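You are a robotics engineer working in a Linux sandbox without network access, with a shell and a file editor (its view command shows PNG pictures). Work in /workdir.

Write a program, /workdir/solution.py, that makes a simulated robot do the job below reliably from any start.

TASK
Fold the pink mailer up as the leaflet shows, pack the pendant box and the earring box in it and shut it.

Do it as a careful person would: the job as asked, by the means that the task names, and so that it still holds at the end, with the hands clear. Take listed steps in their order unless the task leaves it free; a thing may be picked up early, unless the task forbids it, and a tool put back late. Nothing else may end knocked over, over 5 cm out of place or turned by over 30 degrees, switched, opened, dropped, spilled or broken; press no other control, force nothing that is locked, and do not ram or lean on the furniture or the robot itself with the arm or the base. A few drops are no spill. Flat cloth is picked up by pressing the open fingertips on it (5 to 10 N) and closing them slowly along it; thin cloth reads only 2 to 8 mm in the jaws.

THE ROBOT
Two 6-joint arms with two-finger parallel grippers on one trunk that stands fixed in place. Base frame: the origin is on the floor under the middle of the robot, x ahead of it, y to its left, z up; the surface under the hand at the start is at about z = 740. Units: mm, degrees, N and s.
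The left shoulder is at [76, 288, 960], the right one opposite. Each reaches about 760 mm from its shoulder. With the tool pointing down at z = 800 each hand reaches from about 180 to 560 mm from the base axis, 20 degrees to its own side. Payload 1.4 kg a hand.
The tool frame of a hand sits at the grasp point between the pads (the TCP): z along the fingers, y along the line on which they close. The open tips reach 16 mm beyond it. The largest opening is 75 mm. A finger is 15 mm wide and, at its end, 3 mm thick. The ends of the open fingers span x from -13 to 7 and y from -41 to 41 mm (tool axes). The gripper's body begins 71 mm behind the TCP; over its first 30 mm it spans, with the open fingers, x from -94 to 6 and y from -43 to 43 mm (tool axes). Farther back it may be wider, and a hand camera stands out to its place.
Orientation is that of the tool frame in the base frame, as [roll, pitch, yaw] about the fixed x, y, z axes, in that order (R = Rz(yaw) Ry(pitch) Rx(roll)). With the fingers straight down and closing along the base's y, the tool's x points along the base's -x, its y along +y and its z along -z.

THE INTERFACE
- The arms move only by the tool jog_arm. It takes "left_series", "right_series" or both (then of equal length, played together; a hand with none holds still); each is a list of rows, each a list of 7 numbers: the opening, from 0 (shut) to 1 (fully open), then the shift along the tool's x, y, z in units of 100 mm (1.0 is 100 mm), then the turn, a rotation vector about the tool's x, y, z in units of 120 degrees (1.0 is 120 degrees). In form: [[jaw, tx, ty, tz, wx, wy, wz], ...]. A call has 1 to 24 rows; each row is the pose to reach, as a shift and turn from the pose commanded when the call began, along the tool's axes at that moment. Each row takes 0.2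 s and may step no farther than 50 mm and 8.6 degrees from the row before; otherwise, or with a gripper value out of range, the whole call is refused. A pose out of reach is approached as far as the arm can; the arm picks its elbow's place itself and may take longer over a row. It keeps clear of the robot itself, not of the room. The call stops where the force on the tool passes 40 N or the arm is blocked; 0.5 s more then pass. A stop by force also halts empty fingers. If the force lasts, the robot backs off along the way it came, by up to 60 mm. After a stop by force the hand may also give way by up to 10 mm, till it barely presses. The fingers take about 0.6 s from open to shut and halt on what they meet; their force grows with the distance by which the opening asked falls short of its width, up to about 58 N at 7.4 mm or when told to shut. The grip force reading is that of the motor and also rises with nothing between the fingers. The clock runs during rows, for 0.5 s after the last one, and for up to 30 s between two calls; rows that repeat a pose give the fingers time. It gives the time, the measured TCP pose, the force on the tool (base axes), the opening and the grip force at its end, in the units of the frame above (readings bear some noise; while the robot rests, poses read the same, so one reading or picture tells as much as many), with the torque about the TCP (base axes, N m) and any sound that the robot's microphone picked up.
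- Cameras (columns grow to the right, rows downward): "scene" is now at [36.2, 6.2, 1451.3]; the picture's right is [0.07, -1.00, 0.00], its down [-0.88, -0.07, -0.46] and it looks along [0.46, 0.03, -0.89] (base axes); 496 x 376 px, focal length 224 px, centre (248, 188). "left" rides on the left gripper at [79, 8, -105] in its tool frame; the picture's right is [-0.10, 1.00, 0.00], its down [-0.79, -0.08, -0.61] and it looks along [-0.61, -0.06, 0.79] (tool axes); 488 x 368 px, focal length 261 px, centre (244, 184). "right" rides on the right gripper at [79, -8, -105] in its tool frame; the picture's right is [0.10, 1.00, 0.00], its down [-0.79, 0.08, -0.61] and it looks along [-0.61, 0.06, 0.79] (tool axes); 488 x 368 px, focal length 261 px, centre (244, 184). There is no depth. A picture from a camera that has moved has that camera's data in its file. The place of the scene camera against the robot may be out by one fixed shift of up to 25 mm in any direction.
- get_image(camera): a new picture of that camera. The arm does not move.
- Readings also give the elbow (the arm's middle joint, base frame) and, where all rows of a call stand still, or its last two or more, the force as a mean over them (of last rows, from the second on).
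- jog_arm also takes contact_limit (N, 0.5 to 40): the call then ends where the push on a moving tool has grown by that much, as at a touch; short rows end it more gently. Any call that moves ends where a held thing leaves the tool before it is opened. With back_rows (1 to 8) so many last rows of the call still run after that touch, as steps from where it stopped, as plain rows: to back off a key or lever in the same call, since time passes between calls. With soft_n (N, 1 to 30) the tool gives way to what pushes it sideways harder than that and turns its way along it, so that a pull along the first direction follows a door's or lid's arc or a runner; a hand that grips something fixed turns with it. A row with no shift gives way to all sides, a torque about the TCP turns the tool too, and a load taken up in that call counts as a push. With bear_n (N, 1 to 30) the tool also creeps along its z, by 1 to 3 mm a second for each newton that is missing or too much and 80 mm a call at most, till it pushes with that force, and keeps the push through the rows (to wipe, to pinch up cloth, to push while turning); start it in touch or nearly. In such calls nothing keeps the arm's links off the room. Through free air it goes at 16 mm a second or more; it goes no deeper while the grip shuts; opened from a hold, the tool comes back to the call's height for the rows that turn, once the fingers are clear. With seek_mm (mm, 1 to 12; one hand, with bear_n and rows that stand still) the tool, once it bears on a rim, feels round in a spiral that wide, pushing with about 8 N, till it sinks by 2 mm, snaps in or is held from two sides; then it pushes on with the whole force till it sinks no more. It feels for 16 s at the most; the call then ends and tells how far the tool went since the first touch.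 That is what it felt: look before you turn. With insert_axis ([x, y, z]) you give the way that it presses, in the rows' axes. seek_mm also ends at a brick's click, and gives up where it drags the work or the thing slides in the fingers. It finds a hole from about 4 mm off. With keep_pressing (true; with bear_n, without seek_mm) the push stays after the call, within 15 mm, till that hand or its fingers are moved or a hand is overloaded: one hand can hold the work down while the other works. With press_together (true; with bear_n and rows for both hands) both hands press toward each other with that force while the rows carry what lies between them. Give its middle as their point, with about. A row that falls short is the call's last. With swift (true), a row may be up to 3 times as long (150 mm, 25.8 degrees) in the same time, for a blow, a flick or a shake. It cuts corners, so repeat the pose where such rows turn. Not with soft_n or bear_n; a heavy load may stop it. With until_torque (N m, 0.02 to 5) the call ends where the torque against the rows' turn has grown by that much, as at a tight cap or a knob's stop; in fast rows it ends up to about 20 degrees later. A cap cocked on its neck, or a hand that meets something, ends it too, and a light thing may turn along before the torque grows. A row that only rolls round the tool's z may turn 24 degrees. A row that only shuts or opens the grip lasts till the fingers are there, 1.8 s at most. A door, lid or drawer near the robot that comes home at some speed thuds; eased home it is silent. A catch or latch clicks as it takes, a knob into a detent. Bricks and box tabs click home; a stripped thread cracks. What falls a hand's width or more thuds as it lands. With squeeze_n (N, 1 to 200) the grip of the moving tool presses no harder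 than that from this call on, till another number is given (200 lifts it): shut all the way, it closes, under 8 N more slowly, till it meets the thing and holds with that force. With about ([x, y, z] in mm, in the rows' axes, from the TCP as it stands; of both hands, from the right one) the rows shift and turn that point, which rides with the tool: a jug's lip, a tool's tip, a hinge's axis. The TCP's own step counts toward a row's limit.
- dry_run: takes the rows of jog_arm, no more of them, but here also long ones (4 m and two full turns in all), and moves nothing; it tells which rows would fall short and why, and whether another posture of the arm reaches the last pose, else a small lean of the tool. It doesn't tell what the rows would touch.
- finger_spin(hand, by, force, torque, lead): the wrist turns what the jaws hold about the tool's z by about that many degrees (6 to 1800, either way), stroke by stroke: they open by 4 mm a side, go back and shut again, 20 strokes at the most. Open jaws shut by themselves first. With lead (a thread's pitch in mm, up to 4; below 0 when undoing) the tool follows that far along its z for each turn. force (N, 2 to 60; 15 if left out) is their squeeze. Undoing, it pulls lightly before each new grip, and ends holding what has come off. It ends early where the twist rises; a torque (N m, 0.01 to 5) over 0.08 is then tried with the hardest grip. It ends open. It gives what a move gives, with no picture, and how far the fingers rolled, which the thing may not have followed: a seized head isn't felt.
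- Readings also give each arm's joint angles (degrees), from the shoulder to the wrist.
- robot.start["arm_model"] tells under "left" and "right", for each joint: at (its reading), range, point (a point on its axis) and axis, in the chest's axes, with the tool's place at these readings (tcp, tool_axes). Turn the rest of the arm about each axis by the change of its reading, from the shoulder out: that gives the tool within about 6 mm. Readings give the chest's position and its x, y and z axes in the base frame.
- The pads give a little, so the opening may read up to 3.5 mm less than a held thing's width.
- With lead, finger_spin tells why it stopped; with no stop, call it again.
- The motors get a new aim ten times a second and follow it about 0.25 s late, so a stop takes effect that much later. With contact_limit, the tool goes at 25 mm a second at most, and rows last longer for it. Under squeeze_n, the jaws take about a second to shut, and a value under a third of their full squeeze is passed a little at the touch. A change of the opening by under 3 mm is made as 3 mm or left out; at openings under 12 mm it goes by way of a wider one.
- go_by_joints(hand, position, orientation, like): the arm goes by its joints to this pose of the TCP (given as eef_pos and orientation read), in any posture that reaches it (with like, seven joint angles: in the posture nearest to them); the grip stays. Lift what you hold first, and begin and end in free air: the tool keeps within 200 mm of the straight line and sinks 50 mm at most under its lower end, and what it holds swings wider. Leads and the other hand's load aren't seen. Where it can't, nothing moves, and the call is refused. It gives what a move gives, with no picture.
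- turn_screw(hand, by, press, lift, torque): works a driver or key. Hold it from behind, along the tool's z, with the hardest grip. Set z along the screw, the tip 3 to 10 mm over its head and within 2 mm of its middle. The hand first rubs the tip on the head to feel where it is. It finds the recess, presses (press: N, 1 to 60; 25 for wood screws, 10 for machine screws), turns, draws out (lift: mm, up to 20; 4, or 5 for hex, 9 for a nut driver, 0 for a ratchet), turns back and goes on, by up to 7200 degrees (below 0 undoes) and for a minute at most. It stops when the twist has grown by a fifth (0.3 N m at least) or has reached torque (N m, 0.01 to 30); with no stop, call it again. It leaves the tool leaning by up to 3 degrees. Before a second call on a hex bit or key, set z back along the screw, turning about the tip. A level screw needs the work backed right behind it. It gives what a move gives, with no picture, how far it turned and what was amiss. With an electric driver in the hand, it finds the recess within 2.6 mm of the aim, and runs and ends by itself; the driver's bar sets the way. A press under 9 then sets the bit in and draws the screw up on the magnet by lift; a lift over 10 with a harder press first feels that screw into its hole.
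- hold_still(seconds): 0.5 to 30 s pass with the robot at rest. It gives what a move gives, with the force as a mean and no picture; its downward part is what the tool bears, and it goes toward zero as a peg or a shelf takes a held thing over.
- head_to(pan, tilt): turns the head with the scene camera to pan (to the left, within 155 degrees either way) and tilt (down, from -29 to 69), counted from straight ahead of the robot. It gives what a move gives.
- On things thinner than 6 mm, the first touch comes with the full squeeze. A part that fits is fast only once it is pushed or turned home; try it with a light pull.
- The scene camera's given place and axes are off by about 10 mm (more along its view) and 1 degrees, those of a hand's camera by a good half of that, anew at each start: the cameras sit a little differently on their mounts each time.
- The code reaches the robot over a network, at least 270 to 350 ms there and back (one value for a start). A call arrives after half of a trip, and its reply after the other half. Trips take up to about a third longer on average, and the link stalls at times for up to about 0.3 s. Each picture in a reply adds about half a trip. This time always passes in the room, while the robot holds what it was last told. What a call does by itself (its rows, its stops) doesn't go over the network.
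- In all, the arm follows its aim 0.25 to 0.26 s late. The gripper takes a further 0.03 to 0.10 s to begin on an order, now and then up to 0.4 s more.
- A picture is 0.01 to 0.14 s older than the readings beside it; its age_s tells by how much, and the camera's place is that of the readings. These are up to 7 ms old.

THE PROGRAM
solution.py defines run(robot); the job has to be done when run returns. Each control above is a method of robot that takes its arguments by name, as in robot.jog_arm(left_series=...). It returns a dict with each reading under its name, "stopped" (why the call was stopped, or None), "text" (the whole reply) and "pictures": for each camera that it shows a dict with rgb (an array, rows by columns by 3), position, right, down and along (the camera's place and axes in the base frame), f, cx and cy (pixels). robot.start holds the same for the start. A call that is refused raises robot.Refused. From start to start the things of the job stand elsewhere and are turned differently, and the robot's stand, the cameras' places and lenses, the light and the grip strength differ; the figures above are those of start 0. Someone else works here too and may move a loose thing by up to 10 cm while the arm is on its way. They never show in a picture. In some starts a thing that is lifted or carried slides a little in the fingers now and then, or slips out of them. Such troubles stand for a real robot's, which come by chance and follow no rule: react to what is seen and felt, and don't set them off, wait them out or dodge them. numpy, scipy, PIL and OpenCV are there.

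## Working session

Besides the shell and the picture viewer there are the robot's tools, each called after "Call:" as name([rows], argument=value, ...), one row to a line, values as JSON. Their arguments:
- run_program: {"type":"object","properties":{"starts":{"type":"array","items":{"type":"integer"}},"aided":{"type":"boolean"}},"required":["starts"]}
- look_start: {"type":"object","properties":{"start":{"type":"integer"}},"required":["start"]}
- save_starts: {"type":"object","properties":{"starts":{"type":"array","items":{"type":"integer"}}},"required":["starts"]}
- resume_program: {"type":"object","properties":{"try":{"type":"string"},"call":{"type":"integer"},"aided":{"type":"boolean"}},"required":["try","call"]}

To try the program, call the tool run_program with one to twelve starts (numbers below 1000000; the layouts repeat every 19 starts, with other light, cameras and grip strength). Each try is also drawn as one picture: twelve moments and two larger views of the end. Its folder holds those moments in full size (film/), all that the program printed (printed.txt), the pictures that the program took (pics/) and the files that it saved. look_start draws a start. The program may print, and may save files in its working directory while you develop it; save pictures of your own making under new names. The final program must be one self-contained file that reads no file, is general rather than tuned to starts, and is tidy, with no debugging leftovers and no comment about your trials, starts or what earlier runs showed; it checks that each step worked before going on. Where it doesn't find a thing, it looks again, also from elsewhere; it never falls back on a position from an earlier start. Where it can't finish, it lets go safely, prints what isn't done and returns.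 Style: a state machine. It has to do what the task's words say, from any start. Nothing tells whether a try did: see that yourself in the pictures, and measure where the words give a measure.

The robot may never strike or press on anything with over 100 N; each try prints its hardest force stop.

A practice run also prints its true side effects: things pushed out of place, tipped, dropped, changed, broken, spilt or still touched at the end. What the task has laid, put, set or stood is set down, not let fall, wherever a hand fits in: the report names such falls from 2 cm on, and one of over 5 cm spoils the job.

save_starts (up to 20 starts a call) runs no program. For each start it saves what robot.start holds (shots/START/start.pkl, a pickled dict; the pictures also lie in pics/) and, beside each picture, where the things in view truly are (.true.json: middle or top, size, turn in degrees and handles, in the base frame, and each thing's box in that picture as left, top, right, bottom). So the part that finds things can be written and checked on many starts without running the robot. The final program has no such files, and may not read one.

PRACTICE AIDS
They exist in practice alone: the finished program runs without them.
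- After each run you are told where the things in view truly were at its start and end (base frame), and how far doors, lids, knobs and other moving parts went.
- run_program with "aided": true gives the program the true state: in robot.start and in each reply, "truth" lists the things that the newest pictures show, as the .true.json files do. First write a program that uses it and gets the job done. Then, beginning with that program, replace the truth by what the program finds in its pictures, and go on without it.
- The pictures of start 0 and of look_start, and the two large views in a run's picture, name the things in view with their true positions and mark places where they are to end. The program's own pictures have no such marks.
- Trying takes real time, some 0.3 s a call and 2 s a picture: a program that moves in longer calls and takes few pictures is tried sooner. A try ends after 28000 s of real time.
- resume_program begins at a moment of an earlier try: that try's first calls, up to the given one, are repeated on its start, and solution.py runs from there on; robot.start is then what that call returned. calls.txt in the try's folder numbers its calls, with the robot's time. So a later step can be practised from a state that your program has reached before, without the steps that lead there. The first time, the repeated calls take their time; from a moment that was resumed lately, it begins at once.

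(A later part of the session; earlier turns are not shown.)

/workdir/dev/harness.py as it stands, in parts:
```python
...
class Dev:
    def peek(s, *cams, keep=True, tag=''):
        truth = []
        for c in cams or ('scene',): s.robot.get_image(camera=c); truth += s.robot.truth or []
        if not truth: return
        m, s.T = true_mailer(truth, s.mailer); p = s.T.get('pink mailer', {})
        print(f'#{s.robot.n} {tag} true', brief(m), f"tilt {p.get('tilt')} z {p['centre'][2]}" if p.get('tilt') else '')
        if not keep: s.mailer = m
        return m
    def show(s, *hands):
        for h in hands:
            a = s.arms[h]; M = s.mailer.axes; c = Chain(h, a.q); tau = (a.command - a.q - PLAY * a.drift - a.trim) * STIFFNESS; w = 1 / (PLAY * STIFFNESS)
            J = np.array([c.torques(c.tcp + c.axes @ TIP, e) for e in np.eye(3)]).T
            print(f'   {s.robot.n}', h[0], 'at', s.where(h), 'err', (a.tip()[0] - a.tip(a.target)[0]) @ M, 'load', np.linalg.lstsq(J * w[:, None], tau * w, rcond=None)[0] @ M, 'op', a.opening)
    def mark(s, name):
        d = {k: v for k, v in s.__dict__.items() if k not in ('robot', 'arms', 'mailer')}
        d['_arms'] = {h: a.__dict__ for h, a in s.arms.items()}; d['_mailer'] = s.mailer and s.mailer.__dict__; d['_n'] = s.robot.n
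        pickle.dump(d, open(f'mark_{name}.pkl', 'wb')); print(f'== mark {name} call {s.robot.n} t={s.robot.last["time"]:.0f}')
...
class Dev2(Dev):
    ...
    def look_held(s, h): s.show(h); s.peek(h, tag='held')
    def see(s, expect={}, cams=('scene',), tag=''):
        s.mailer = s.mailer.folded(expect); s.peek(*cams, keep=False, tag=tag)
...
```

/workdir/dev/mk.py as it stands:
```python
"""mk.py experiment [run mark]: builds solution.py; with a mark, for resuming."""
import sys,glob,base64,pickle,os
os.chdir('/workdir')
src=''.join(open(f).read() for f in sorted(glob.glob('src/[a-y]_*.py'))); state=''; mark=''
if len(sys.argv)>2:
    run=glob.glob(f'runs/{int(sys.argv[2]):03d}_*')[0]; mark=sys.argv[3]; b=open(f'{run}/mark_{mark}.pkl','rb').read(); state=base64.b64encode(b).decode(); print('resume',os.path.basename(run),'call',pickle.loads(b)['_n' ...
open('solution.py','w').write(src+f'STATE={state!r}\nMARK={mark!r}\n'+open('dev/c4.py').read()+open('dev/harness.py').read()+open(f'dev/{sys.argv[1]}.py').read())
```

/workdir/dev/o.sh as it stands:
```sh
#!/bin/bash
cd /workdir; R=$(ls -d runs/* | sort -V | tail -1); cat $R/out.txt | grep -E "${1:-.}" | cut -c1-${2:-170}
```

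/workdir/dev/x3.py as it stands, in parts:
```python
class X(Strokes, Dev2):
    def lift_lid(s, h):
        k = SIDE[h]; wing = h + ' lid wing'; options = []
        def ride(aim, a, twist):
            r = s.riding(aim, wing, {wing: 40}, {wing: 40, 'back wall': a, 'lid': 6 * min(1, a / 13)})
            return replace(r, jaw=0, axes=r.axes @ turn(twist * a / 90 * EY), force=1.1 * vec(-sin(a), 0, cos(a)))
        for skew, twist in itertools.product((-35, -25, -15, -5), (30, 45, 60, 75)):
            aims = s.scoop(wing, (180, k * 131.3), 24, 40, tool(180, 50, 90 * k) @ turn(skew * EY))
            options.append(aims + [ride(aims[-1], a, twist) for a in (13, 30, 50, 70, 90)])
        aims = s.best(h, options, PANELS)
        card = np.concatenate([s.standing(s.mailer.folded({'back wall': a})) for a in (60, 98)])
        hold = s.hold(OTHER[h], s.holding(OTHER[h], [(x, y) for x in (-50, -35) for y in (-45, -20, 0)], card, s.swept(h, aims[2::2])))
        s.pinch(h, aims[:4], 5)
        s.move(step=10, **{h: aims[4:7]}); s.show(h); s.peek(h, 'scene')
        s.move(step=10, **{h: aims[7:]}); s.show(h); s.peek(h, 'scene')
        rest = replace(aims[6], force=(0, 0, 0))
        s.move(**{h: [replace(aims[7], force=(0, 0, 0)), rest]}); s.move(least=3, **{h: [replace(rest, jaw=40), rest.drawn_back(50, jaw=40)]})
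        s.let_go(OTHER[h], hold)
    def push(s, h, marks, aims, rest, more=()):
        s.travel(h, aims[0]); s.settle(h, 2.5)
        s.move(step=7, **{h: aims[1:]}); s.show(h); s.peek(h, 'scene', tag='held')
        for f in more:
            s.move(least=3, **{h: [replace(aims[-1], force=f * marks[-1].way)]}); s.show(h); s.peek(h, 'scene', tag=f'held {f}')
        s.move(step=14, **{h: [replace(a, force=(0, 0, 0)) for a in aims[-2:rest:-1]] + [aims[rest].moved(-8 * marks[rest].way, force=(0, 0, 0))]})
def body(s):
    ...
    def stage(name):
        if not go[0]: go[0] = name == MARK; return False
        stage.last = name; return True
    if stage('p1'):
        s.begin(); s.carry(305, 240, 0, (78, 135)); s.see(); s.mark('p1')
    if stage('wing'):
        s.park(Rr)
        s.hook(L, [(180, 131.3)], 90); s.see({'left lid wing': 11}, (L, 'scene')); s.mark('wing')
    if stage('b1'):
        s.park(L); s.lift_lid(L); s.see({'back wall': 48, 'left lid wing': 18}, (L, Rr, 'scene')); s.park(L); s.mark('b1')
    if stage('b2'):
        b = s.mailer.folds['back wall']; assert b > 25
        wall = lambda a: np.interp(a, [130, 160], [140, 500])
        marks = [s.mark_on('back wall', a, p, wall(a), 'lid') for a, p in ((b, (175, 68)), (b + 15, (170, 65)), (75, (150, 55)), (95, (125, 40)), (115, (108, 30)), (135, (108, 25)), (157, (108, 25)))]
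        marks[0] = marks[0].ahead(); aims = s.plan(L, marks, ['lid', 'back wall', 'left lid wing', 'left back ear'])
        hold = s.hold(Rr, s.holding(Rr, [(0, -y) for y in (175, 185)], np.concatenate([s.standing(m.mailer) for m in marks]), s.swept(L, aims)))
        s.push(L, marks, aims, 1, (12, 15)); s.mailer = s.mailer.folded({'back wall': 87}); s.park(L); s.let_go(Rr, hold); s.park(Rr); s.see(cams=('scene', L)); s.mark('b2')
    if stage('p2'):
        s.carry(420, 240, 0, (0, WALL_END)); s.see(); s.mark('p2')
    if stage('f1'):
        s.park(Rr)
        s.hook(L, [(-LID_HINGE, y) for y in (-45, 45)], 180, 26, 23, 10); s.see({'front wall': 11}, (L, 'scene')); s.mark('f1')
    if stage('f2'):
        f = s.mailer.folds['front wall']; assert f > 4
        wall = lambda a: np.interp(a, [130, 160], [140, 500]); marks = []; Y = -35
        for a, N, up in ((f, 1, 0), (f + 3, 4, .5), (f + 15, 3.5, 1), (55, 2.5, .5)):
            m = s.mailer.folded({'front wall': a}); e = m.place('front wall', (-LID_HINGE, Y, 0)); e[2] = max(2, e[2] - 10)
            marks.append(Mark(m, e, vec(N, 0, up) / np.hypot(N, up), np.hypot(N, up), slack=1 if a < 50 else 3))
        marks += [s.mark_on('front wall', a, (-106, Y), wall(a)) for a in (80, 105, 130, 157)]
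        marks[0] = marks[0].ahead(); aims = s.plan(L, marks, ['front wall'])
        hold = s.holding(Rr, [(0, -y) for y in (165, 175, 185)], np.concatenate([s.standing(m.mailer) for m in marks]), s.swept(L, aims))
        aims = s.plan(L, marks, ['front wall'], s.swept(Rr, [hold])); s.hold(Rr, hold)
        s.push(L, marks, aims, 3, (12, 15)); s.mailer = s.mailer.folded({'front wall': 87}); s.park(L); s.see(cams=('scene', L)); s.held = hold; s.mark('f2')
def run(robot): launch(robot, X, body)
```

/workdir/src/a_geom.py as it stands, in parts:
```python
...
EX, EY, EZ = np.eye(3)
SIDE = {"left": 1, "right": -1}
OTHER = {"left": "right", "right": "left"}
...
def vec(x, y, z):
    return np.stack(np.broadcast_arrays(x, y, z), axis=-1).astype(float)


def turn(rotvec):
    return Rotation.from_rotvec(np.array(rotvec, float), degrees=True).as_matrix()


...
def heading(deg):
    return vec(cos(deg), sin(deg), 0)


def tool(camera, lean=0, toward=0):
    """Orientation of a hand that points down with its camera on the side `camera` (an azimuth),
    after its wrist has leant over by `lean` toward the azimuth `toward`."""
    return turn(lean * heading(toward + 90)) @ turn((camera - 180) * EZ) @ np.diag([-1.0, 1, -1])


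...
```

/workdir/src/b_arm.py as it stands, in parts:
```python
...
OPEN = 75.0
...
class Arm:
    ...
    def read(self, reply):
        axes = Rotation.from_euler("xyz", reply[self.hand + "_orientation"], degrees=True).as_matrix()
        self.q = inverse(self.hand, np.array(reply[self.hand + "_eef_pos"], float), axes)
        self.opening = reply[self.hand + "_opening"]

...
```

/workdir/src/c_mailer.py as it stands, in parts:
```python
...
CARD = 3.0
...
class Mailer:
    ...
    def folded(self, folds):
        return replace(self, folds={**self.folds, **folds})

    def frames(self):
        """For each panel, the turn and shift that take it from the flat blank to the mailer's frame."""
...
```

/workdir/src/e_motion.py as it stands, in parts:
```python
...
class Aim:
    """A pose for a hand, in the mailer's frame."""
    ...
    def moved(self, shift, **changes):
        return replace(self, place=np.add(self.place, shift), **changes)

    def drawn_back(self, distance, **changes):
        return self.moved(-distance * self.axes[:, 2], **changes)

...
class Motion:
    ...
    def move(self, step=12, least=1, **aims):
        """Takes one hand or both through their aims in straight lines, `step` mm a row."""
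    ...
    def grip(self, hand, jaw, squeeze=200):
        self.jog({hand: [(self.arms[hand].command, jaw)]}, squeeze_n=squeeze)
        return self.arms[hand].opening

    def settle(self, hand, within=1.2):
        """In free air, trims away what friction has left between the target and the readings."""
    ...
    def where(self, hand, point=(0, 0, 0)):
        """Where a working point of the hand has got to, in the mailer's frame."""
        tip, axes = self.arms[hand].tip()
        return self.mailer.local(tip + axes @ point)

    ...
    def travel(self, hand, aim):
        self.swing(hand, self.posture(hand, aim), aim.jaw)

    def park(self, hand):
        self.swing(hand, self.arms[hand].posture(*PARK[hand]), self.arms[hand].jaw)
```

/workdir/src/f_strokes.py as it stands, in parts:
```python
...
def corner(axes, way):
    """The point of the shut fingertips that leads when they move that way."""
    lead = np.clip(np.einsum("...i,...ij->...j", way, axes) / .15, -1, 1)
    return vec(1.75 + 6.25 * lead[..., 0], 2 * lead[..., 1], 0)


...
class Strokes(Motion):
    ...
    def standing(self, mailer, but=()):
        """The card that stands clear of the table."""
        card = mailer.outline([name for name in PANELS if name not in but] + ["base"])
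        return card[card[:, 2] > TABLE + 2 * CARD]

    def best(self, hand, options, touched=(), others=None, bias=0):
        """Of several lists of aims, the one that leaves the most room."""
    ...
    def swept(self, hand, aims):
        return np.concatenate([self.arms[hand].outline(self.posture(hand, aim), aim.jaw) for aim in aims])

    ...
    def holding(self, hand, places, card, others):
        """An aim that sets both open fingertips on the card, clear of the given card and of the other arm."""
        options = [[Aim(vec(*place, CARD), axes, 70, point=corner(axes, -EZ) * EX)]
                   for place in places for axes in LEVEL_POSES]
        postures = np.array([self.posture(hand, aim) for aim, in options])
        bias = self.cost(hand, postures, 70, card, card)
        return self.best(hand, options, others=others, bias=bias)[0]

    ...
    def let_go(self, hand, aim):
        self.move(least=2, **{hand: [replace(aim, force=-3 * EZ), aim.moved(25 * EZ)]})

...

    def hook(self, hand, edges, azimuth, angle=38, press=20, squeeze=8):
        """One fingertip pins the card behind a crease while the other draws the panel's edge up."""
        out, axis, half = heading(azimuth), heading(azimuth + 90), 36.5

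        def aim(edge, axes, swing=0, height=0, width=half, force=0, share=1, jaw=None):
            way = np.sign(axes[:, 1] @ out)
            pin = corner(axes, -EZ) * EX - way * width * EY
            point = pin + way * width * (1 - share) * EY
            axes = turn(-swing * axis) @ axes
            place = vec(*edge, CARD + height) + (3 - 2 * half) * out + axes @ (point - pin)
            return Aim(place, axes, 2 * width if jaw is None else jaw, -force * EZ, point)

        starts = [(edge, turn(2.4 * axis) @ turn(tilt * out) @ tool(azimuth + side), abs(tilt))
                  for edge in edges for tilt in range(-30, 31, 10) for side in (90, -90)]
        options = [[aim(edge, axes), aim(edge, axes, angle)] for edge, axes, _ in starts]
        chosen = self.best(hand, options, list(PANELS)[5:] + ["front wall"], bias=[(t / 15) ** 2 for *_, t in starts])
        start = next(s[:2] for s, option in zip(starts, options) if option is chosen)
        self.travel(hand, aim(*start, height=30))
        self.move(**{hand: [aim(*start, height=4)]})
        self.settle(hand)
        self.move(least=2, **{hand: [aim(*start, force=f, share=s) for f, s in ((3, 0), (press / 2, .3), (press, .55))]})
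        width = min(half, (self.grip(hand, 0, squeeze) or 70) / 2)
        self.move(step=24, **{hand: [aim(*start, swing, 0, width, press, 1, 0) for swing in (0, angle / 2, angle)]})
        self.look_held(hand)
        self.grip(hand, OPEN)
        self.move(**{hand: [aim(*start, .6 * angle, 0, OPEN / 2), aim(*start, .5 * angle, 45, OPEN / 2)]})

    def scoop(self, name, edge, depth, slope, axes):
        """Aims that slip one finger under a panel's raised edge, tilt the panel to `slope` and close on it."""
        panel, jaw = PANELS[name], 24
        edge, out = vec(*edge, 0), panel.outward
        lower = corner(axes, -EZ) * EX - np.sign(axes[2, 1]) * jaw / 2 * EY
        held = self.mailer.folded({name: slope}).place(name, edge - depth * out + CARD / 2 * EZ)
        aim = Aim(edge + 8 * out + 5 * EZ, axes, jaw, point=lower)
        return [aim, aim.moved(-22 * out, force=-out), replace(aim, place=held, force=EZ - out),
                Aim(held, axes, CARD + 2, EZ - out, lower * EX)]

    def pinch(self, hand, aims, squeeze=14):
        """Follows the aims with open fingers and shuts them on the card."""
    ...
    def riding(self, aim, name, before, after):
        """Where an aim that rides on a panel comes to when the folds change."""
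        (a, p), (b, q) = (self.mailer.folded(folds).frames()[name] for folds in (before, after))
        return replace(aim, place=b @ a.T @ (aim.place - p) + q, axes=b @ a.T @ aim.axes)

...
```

Call:
resume_program(try="027_start4", call=45, aided=true)

```text
start 4: the program ran to its end; ended at 255 s after 64 calls; force stops 0; side effects: mailer right inner is still touched; picture: runs/029_start4/film.png
truly, at the start (base frame, mm): pink mailer middle [424.0, -25.0, 741.0], turned -105.0 degrees; pendant box middle [517.0, -282.0, 757.0], turned -56.0 degrees; pink mailer inside top [428.0, -26.0, 743.0], turned -105.0 degrees; earring box middle [430.0, -341.0, 757.0], turned -56.0 degrees; pink mailer left inner wall middle [472.0, 158.0, 741.0], turned to 0.0 degrees (shut 90.0, open 0.0); pink mailer left front ear middle [370.0, 101.0, 741.0], turned to -0.0 degrees (shut 90.0, open 0.0); pink mailer left wall top middle [463.0, 125.0, 741.0], turned to 0.0 degrees (shut 90.0, open 0.0); pink mailer left outer wall middle [454.0, 91.0, 741.0], turned to -0.0 degrees (shut 90.0, open 0.0); order board middle [476.0, -310.0, 744.0], turned -56.0 degrees; pink mailer right inner wall middle [376.0, -208.0, 741.0], turned to 0.0 degrees (shut 90.0, open 0.0); pink mailer right wall top middle [384.0, -175.0, 741.0], turned to 0.0 degrees (shut 90.0, open 0.0); pink mailer front wall middle [341.0, -3.0, 741.0], turned to 0.0 degrees (shut 90.0, open 0.0)
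truly, at the end (base frame, mm): pink mailer middle [446.0, 233.0, 742.0], turned -101.0 degrees; pink mailer inside top [450.0, 232.0, 743.0], turned -101.0 degrees; earring box middle [430.0, -341.0, 757.0], turned -56.0 degrees; pink mailer right inner wall middle [410.0, 47.0, 741.0], turned to 0.6 degrees (shut 90.0, open 0.0); pink mailer right wall top middle [417.0, 81.0, 741.0], turned to -0.5 degrees (shut 90.0, open 0.0); pink mailer right outer wall middle [423.0, 115.0, 742.0], turned to 0.0 degrees (shut 90.0, open 0.0); pink mailer right back ear middle [494.0, 115.0, 768.0], turned to -18.5 degrees (shut 90.0, open 0.0); pink mailer right front ear middle [343.0, 142.0, 746.0], turned to 1.0 degrees (shut 90.0, open 0.0); pink mailer right lid wing middle [510.0, 119.0, 853.0], turned to -0.0 degrees (shut 90.0, open 0.0); pink mailer back wall middle [507.0, 222.0, 772.0], turned to 74.3 degrees (shut 90.0, open 0.0); pink mailer front wall middle [362.0, 249.0, 745.0], turned to 7.4 degrees (shut 90.0, open 0.0); pink mailer lid middle [529.0, 217.0, 853.0], turned to 0.2 degrees (shut 90.0, open 0.0); pink mailer left front ear middle [384.0, 356.0, 745.0], turned to 0.1 degrees (shut 90.0, open 0.0); pink mailer tuck flap middle [550.0, 213.0, 930.0], turned to 0.3 degrees (shut 90.0, open 0.0); pink mailer left lid wing middle [540.0, 316.0, 855.0], turned to 20.3 degrees (shut 90.0, open 0.0); pink mailer left outer wall middle [468.0, 351.0, 742.0], turned to 0.0 degrees (shut 90.0, open 0.0)
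truly, parts that move: pink mailer left inner wall turns from 90 (shut) to 0 (open) degrees: 0 at the start, 0 to 0 on the way, 0 at the end; pink mailer left front ear turns from 90 (shut) to 0 (open) degrees: -0 at the start, -0 to 0.1 on the way, 0.1 at the end; pink mailer left wall top turns from 90 (shut) to 0 (open) degrees: 0 at the start, 0 to 0.1 on the way, 0.1 at the end; pink mailer left outer wall turns from 90 (shut) to 0 (open) degrees: -0 at the start, -0 to 0.3 on the way, 0 at the end; pink mailer right inner wall turns from 90 (shut) to 0 (open) degrees: 0 at the start, 0 to 4 on the way, 0.6 at the end; pink mailer right wall top turns from 90 (shut) to 0 (open) degrees: 0 at the start, -0.8 to 3.5 on the way, -0.5 at the end; pink mailer front wall turns from 90 (shut) to 0 (open) degrees: 0 at the start, -0.4 to 19.9 on the way, 7.4 at the end; pink mailer right front ear turns from 90 (shut) to 0 (open) degrees: 0.4 at the start, 0.4 to 1.1 on the way, 1 at the end
FAILED ion.py", line 860, in mark
    pickle.dump(d, open(f'mark_{name}.pkl', 'wb')); print(f'== mark {name} call {s.robot.n} t={s.robot.last["time"]:.0f}')
    ~~~~~~~~~~~^^^^^^^^^^^^^^^^^^^^^^^^^^^^^^^^^^^
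_pickle.PicklingError: Can't pickle <class '<run_path>.Aim'>: import of module '<run_path>' failed
```

```bash
cd /workdir; dev/o.sh . 220
```

```text
plan l cost [12.1 4.8 4.8 0.4 0. 0. 0. ] ['c225 l46 t90', 'c210 l46 t90', 'c195 l46 t90', 'c165 l24 t60', 'c150 l24 t30', 'c150 l24 t30', 'c150 l24 t30'] jm [12 14 22 27 24 28 33] back [20 14 7 0 0 0 0]
plan r cost 0.0 ['c135 l30 t315'] jm [30] [ 0. -185. 3.]
53 l at [14.9 28.5 36.1] err [5. 8.9 12.8] load [-5.7 -2.6 -16.3] op 0.0
#55 held true 313.5 235.0 -1.7 bw=144 lbe=-15 lw=20 rbe=-15
56 l at [10.8 29. 30.9] err [0.9 9.4 7.6] load [-5.9 -2.3 -16.3] op 0.0
#58 held 12 true 313.4 235.0 -1.7 bw=149 lbe=-28 lw=20 rbe=-28
59 l at [8. 29. 27.8] err [-1.9 9.3 4.5] load [-6.2 -2.1 -16.7] op 0.0
#61 held 15 true 313.5 235.0 -1.7 bw=152 lbe=-40 lw=20 rbe=-40
#67 true 313.4 235.1 -1.8 bw=87 lbe=-18 lw=20
== mark b2 call 67 t=157
plan l cost 0.0 ['c180 l11 t90', 'c182 l11 t92'] jm [51 38] [ 0. 220.7 0. ]
plan r cost 0.1 ['c180 l11 t270', 'c182 l11 t272'] jm [64 46] [ 0. -220.7 0. ]
71 l at [ 0.1 219.6 0.9] err [0.2 -1.1 0.9] load [-0.3 -6.5 -3.6] op 0.0
71 r at [ 1.1 -216.9 0.8] err [1.2 3.9 0.8] load [0.1 6.1 -1.9] op 0.0
72 l at [-9.4 214.5 0.4] err [-9.3 -6.2 0.4] load [4. -4.8 -3.8] op 0.0
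72 r at [-14.1 -222.6 1.7] err [-14. -1.8 1.8] load [4.9 6.3 -5.2] op 0.0
#74 true 409.1 236.0 -0.7 bw=81 lbe=-18 lw=20 rbe=-18
== mark p2 call 74 t=176
plan l cost 0.0 ['c90 l2 t180', 'c90 l24 t360'] jm [45 30] [-47.2 -45. 3. ]
85 l at [-74.4 -47.2 8.5] err [2. -0.5 -7.2] load [-2.2 -0.8 -22.2] op 46.6
#86 held true 408.3 235.4 -0.8 fw=3 bw=75 lbe=-18 lw=20 rbe=-18
#90 true 407.3 235.7 -0.8 fw=4 bw=74 lbe=-18 lw=20 rbe=-18
== mark f1 call 90 t=210
plan l cost [0.4 3. 5.1 0. 0.1 0. 0. 0. ] ['c90 l12 t90', 'c60 l0 t180', 'c60 l0 t180', 'c60 l0 t180', 'c60 l0 t180', 'c60 l0 t180', 'c60 l0 t180', 'c60 l0 t180'] jm [30 32 33 31 28 26 24 23] back [0 1 2 1 3 0 0 0]
plan r cost 22.4 ['c135 l30 t315'] jm [29] [ 0. -185. 3.]
plan l cost [1.2 3. 5.1 0.3 0. 0. 0. 0. ] ['c75 l12 t60', 'c60 l0 t180', 'c60 l0 t180', 'c60 l12 t120', 'c60 l24 t120', 'c75 l36 t120', 'c90 l46 t120', 'c90 l46 t120'] jm [34 32 33 27 20 25 25 29] back [1 1 2 1 2 0 0 0]
96 l at [-17.4 -27.4 10.6] err [-9.1 13.8 -17.4] load [-1. 1. 1.2] op 0.0
#98 held true 446.0 233.0 -10.9 fw=7 bw=74 lbe=-18 lw=20 rbe=-18
99 l at [-16.7 -21.2 8.1] err [-8.5 20.1 -19.9] load [0.5 -0.3 -2.1] op 0.0
#101 held 12 true 445.9 233.1 -10.9 fw=7 bw=74 lbe=-18 lw=20 rbe=-18
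102 l at [-16.6 -20.7 7.5] err [-8.4 20.5 -20.5] load [1.2 0.1 -4.3] op 0.0
#104 held 15 true 445.9 233.1 -10.9 fw=7 bw=74 lbe=-18 lw=20 rbe=-18
#109 true 445.6 233.1 -10.8 fw=7 bw=74 lbe=-18 lw=20 rbe=-18
Traceback (most recent call last): File "solution.py", line 870, in launch try: body(job) ~~~~^^^^^ File "solution.py", line 947, in body s.push(L, marks, aims, 3, (12, 15)); s.mailer = s.mailer.folded({'front wall': 87}
```

```bash
cd /workdir; python3 - <<'EOF'
p='src/f_strokes.py'; s=open(p).read()
a=s.index('    def hook(self'); b=s.index('    def scoop(self')
s=s[:a]+'''    def hook(self, hand, edges, azimuth, angle=30, press=20, squeeze=7):
        """One fingertip pins the card behind a crease while the other draws the panel's edge up."""
        out, axis, half = heading(azimuth), heading(azimuth + 90), 37.0

        def aim(edge, axes, swing=0, width=half, force=0, share=1, jaw=None):
            way = np.sign(axes[:, 1] @ out)
            pin = corner(axes, -EZ) * EX - way * width * EY
            point = pin + way * width * (1 - share) * EY
            axes = turn(-swing * axis) @ axes
            place = vec(*edge, CARD) - 2 * half * out + axes @ (point - pin)
            return Aim(place, axes, 2 * width if jaw is None else jaw, -force * EZ, point)

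        starts = [(edge, turn(2.4 * axis) @ turn(tilt * out) @ tool(azimuth + side), abs(tilt))
                  for edge in edges for tilt in range(-30, 31, 10) for side in (90, -90)]
        options = [[aim(edge, axes), aim(edge, axes, angle)] for edge, axes, _ in starts]
        chosen = self.best(hand, options, bias=[(t / 15) ** 2 for *_, t in starts])
        start = next(s[:2] for s, option in zip(starts, options) if option is chosen)
        feeler = aim(*start, -2, share=-1).moved(2.6 * EZ)
        self.travel(hand, feeler.moved(7 * out + 30 * EZ))
        self.move(**{hand: [feeler.moved(7 * out + 3 * EZ)]})
        self.settle(hand)
        self.move(least=3, **{hand: [feeler.moved(7 * out, force=-2.5 * EZ), feeler.moved(-3 * out, force=-2.5 * (EZ + out))]})
        self.show(hand)
        shift = (self.where(hand, feeler.point) - feeler.place) * [1, 1, 0]
        self.move(least=2, **{hand: [aim(*start, force=f, share=s).moved(shift) for f, s in ((press / 2, .2), (press, .6))]})
        width = min(half, (self.grip(hand, 0, squeeze) or 70) / 2)
        self.show(hand)
        self.move(step=24, **{hand: [aim(*start, swing, width, press, 1, 0).moved(shift) for swing in (0, angle)]})
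        self.look_held(hand)
        self.grip(hand, OPEN)
        self.move(**{hand: [aim(*start, .6 * angle).moved(shift), aim(*start, .5 * angle).moved(shift + 45 * EZ)]})

'''+s[b:]
open(p,'w').write(s)
p='dev/x3.py'; s=open(p).read()
a=s.index("    if stage('f1')"); b=s.index('def run(robot)')
s=s[:a]+'''    if stage('f1'):
        s.park(Rr)
        s.hook(L, [(-80, 135)], 90); s.see({'left front ear': 11}, (L, 'scene')); s.mark('f1')
    if stage('f2'):
        assert s.mailer.folds['left front ear'] > 6
        s.park(L); s.lift(L, 'left front ear', (-84, 135), 'front wall', 5, 10, [(x, y) for x in (-5, 5) for y in (-45, -20)], (-30, -15, 0), (-30, -45, -60, -75))
        s.see({'front wall': 45, 'left front ear': 18}, (L, Rr, 'scene')); s.park(L); s.park(Rr); s.mark('f2')
'''+s[b:]
a=s.index('    def lift_lid'); b=s.index('    def push')
s=s[:a]+'''    def lift(s, h, wing, edge, wall, force, squeeze, places, skews, twists):
        k = SIDE[h]; options = []
        def folds(a): return {wing: 40, wall: a, **({'lid': 6 * min(1, a / 13)} if wall == 'back wall' else {})}
        def ride(aim, a, twist):
            r = s.riding(aim, wing, {wing: 40}, folds(a))
            return replace(r, jaw=0, axes=r.axes @ turn(twist * a / 90 * EY), force=force * s.mailer.folded(folds(a)).frames()[wing][0][:, 2])
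        for skew, twist in itertools.product(skews, twists):
            aims = s.scoop(wing, edge, 25, 40, tool(180, 50, 90 * k) @ turn(skew * EY))
            options.append(aims + [ride(aims[-1], a, twist) for a in (13, 30, 50, 70, 92)])
        aims = s.best(h, options, [wing])
        card = np.concatenate([s.standing(s.mailer.folded({wall: a})) for a in (60, 98)])
        hold = s.hold(OTHER[h], s.holding(OTHER[h], places, card, s.swept(h, aims[2::2])))
        s.pinch(h, aims[:4], squeeze)
        s.move(step=10, **{h: aims[4:7]}); s.show(h); s.peek(h, 'scene')
        s.move(step=10, **{h: aims[7:]}); s.show(h); s.peek(h, 'scene')
        rest = replace(aims[6], force=(0, 0, 0))
        s.move(**{h: [replace(aims[7], force=(0, 0, 0)), rest]}); s.move(least=3, **{h: [replace(rest, jaw=40), rest.drawn_back(50, jaw=40)]})
        s.let_go(OTHER[h], hold)
'''+s[b:]
s=s.replace("s.lift_lid(L);","s.lift(L, 'left lid wing', (180, 131.3), 'back wall', 2, 5, [(x, y) for x in (-50, -35) for y in (-45, -20, 0)], (-35, -25, -15, -5), (30, 45, 60, 75));")
open(p,'w').write(s)
EOF
python3 dev/mk.py x3 29 p2; time python3 dev/fake.py 4; cat /tmp/out.txt | cut -c1-300 
```

```text
resume 029_start4 call 74
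FAILED  File "solution.py", line 568, in travel
    self.swing(hand, self.posture(hand, aim), aim.jaw)
    ~~~~~~~~~~^^^^^^^^^^^^^^^^^^^^^^^^^^^^^^^^^^^^^^^^
  File "solution.py", line 558, in swing
    raise Trouble(f"the {hand} hand cannot reach its aim")
sol.Trouble: the right hand cannot reach its aim

fake end 10 calls 22 s
plan l cost 0.0 ['c180 l2 t90', 'c180 l28 t270'] jm [50 52] [-80. 61. 3.]
78 l at [-78.3 94.9 2.8] err [-0. -0. -0.] load [0.1 -3.4 -2.6] op 74.0
80 l at [-78.4 95. 1.5] err [0. -0. 0.] load [ 0.1 2.4 -22.5] op 0
81 l at [-78.4 89. 19.2] err [0. 0. 0.] load [ 0.9 1.9 -18.7] op 0.0
== mark f1 call 86 t=19
plan l cost 5.8 ['c187 l52 t109', 'c187 l52 t109', 'c187 l52 t109', 'c187 l52 t109', 'c198 l49 t113', 'c210 l42 t118', 'c221 l30 t122', 'c228 l16 t125', 'c230 l2 t306'] jm [39 39 38 39 41 46 51 54 51] [-84. 143. 5.]
plan r cost 49.8 ['c195 l30 t195'] jm [5] [ 5. -45. 3.]
tion.py", line 945, in body s.park(L); s.lift(L, 'left front ear', (-84, 135), 'front wall', 5, 10, [(x, y) for x in (-5, 5) for y in (-45, -20)], (-30, -15, 0), (-30, -45, -60, -75)) ~~~~~~^^^^^^^^^^^^^^^^^^^^^^^^^^^^^^^^^^^^^^^^^^^^^^^^^^^^^^^^^^^^^^^^^^^^^^^^^^^^^^^^^^^^^^^^^^^^^^^^^^^^^^^^^^^^^^
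real	0m1.555s
user	0m1.362s
sys	0m0.301s
```

```bash
cd /workdir; python3 - <<'EOF'
p='dev/x3.py'; s=open(p).read()
a=s.index("    if stage('f1')"); b=s.index('def run(robot)')
s=s[:a]+'''    if stage('f1'):
        s.park(L)
        s.hook(Rr, [(-80, -135)], -90); s.see({'right front ear': 11}, (Rr, 'scene')); s.mark('f1')
    if stage('f2'):
        assert s.mailer.folds['right front ear'] > 6
        s.park(Rr); s.lift(Rr, 'right front ear', (-84, -135), 'front wall', 5, 10, [(x, y) for x in (-5, 5) for y in (45, 20, 0)], (-30, -15, 0), (-30, -45, -60, -75))
        s.see({'front wall': 45, 'right front ear': 18}, (L, Rr, 'scene')); s.park(L); s.park(Rr); s.mark('f2')
'''+s[b:]
open(p,'w').write(s)
EOF
python3 dev/mk.py x3 29 p2; time python3 dev/fake.py 4; cat /tmp/out.txt | cut -c1-300 | grep -v " at "
```

```text
resume 029_start4 call 74
FAILED ^^^^^^^^^^^^^^^^^^^
  File "solution.py", line 727, in hook
    chosen = self.best(hand, options, bias=[(t / 15) ** 2 for *_, t in starts])
  File "solution.py", line 642, in best
    raise Trouble(f"the {hand} hand has no room for its stroke")
sol.Trouble: the right hand has no room for its stroke

fake end 1 calls 3 s
Traceback (most recent call last): File "solution.py", line 875, in launch try: body(job) ~~~~^^^^^ File "solution.py", line 942, in body s.hook(Rr, [(-80, -135)], -90); s.see({'right front ear': 11}, (Rr, 'scene')); s.mark('f1') ~~~~~~^^^^^^^^^^^^^^^^^^^^^^^^ File "solution.py", line 727, in hook c
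real	0m0.443s
user	0m0.608s
sys	0m0.039s
```

```bash
cd /workdir; python3 - <<'EOF'
p='dev/x3.py'; s=open(p).read()
s=s.replace("""        s.park(L)
        s.hook(Rr, [(-80, -135)], -90); s.see({'right front ear': 11}, (Rr, 'scene'))""","""        s.park(Rr)
        s.hook(L, [(-80, -135)], -90); s.see({'right front ear': 11}, (L, 'scene'))""").replace("s.park(Rr); s.lift(Rr,","s.park(L); s.lift(Rr,")
open(p,'w').write(s)
EOF
python3 dev/mk.py x3 29 p2; time python3 dev/fake.py 4; cat /tmp/out.txt | cut -c1-300 | grep -v " at "
```

```text
resume 029_start4 call 74
fake end 25 calls 68 s
plan l cost 0.0 ['c180 l2 t270', 'c180 l28 t90'] jm [57 49] [-80. -61. 3.]
== mark f1 call 87 t=22
plan r cost 0.1 ['c180 l50 t270', 'c180 l50 t270', 'c180 l50 t270', 'c180 l50 t270', 'c169 l49 t267', 'c156 l44 t264', 'c143 l35 t264', 'c134 l24 t274', 'c130 l15 t316'] jm [53 54 56 55 46 35 25 20 18] [-84. -143. 5.]
plan l cost 9.7 ['c180 l30 t180'] jm [38] [5. 45. 3.]
== mark f2 call 110 t=68
real	0m2.512s
user	0m2.252s
sys	0m0.414s
```

Call:
resume_program(try="029_start4", call=74, aided=true)

```text
start 4: the program ran to its end; ended at 264 s after 40 calls; force stops 0; side effects: none; picture: runs/030_start4/film.png
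truly, at the start (base frame, mm): pink mailer middle [424.0, -25.0, 741.0], turned -105.0 degrees; pendant box middle [517.0, -282.0, 757.0], turned -56.0 degrees; pink mailer inside top [428.0, -26.0, 743.0], turned -105.0 degrees; earring box middle [430.0, -341.0, 757.0], turned -56.0 degrees; pink mailer left inner wall middle [472.0, 158.0, 741.0], turned to 0.0 degrees (shut 90.0, open 0.0); pink mailer left front ear middle [370.0, 101.0, 741.0], turned to -0.0 degrees (shut 90.0, open 0.0); pink mailer left wall top middle [463.0, 125.0, 741.0], turned to 0.0 degrees (shut 90.0, open 0.0); pink mailer left outer wall middle [454.0, 91.0, 741.0], turned to -0.0 degrees (shut 90.0, open 0.0); order board middle [476.0, -310.0, 744.0], turned -56.0 degrees; pink mailer right inner wall middle [376.0, -208.0, 741.0], turned to 0.0 degrees (shut 90.0, open 0.0); pink mailer right wall top middle [384.0, -175.0, 741.0], turned to 0.0 degrees (shut 90.0, open 0.0); pink mailer front wall middle [341.0, -3.0, 741.0], turned to 0.0 degrees (shut 90.0, open 0.0)
truly, at the end (base frame, mm): pink mailer middle [413.0, 246.0, 741.0], turned -93.0 degrees; pendant box middle [517.0, -282.0, 757.0], turned -56.0 degrees; pink mailer inside top [417.0, 245.0, 743.0], turned -93.0 degrees; earring box middle [430.0, -341.0, 757.0], turned -56.0 degrees; pink mailer left lid wing middle [483.0, 341.0, 857.0], turned to 20.3 degrees (shut 90.0, open 0.0); pink mailer left front ear middle [337.0, 358.0, 755.0], turned to 0.1 degrees (shut 90.0, open 0.0); pink mailer tuck flap middle [498.0, 242.0, 935.0], turned to 0.3 degrees (shut 90.0, open 0.0); pink mailer left wall top middle [420.0, 400.0, 742.0], turned to 0.1 degrees (shut 90.0, open 0.0); pink mailer left outer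 wall middle [419.0, 365.0, 742.0], turned to 0.0 degrees (shut 90.0, open 0.0); pink mailer left inner wall middle [422.0, 434.0, 742.0], turned to -0.0 degrees (shut 90.0, open 0.0); pink mailer front wall middle [331.0, 249.0, 755.0], turned to 26.4 degrees (shut 90.0, open 0.0); pink mailer lid middle [486.0, 242.0, 855.0], turned to 0.4 degrees (shut 90.0, open 0.0); pink mailer left back ear middle [484.0, 350.0, 770.0], turned to -18.5 degrees (shut 90.0, open 0.0); order board middle [476.0, -310.0, 744.0], turned -56.0 degrees; pink mailer back wall middle [472.0, 243.0, 773.0], turned to 80.5 degrees (shut 90.0, open 0.0); pink mailer right front ear middle [334.0, 145.0, 767.0], turned to 35.0 degrees (shut 90.0, open 0.0)
truly, parts that move: pink mailer left inner wall turns from 90 (shut) to 0 (open) degrees: 0 at the start, 0 to 0 on the way, -0 at the end; pink mailer left front ear turns from 90 (shut) to 0 (open) degrees: -0 at the start, -0 to 0.1 on the way, 0.1 at the end; pink mailer left wall top turns from 90 (shut) to 0 (open) degrees: 0 at the start, 0 to 0.1 on the way, 0.1 at the end; pink mailer left outer wall turns from 90 (shut) to 0 (open) degrees: -0 at the start, -0 to 0.2 on the way, 0 at the end; pink mailer right inner wall turns from 90 (shut) to 0 (open) degrees: 0 at the start, 0 to 0.9 on the way, 0.1 at the end; pink mailer right wall top turns from 90 (shut) to 0 (open) degrees: 0 at the start, -0.8 to 0 on the way, -0.1 at the end; pink mailer front wall turns from 90 (shut) to 0 (open) degrees: 0 at the start, -0.4 to 53.9 on the way, 26.4 at the end; pink mailer right front ear turns from 90 (shut) to 0 (open) degrees: 0.4 at the start, 0.3 to 69.2 on the way, 35 at the end
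```

```bash
cd /workdir; dev/o.sh . 220
```

```text
plan l cost 0.0 ['c180 l2 t270', 'c180 l28 t90'] jm [57 49] [-80. -61. 3.]
81 l at [-79.3 -90.4 3.5] err [-1. 4.5 0.7] load [-0.2 2.5 -2.6] op 74.1
83 l at [-78.2 -92.7 -0.2] err [1.3 -2.3 -1.6] load [ 0.1 -1.8 -19.2] op 70.7
84 l at [-77.9 -85. 15.6] err [1.5 -0.2 -3.8] load [ 0.3 0.6 -14.2] op 60.9
#85 held true 412.6 243.8 -2.3 bw=81 lbe=-18 lw=20 rfe=15 rbe=-18
#89 true 413.0 245.7 -2.7 bw=80 lbe=-18 lw=20 rfe=15 rbe=-18
== mark f1 call 89 t=208
plan r cost 0.0 ['c173 l52 t251', 'c173 l52 t251', 'c173 l52 t251', 'c173 l52 t251', 'c163 l48 t250', 'c152 l42 t250', 'c141 l32 t253', 'c134 l21 t268', 'c130 l15 t316'] jm [46 48 47 47 39 29 21 16 16] [-84. -143. 5.]
plan l cost 9.3 ['c180 l30 t180'] jm [39] [5. 20. 3.]
99 r at [-75.2 -105.5 20.6] err [1.1 0.3 1.6] load [-0. 1.4 1. ] op 2.7
#100 held true 413.0 245.5 -2.6 bw=80 lbe=-18 lw=20 rfe=40 rbe=-18
101 r at [-56.2 -104.3 33.8] err [-1.6 4.4 0.5] load [3.5 2.3 3.3] op 9.2
#103 true 413.0 245.5 -2.7 fw=24 bw=80 lbe=-18 lw=20 rfe=52 rbe=-18
104 r at [-30.1 -97.8 35.8] err [1.7 12.3 6.9] load [4.4 2.1 -0.5] op 13.6
#106 true 413.2 245.6 -2.7 fw=54 bw=80 lbe=-18 lw=20 rfe=69 rbe=-18
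#112 true 413.1 245.6 -2.6 fw=26 bw=80 lbe=-18 lw=20 rfe=35 rbe=-18
== mark f2 call 114 t=263
```

```bash
cd /workdir; ls; wc -l src/*.py dev/*.py; ls runs | tail -5
```

```text
__pycache__
dev
pics
runs
shots
solution.py
src
start0
v
    86 src/a_geom.py
   188 src/b_arm.py
   114 src/c_mailer.py
   185 src/e_motion.py
   234 src/f_strokes.py
    30 dev/bundle.py
     1 dev/c4.py
    18 dev/cal4.py
    16 dev/d1.py
    10 dev/dbg.py
    50 dev/design.py
    22 dev/e1.py
    28 dev/e2.py
    29 dev/e3.py
    41 dev/e4.py
    48 dev/e5.py
    30 dev/err.py
    22 dev/fake.py
    14 dev/fing.py
    75 dev/flatfit.py
    83 dev/harness.py
    49 dev/kin.py
     9 dev/ld.py
    35 dev/lib0.py
    61 dev/lib1.py
   159 dev/lib2.py
     7 dev/mk.py
    13 dev/mont.py
    21 dev/rect.py
    12 dev/t1.py
     7 dev/tab.py
    17 dev/top.py
    17 dev/top2.py
    12 dev/top3.py
    14 dev/trk.py
    42 dev/x1.py
    64 dev/x2.py
    54 dev/x3.py
  1917 total
026_start4
027_start4
028_start4
029_start4
030_start4
```

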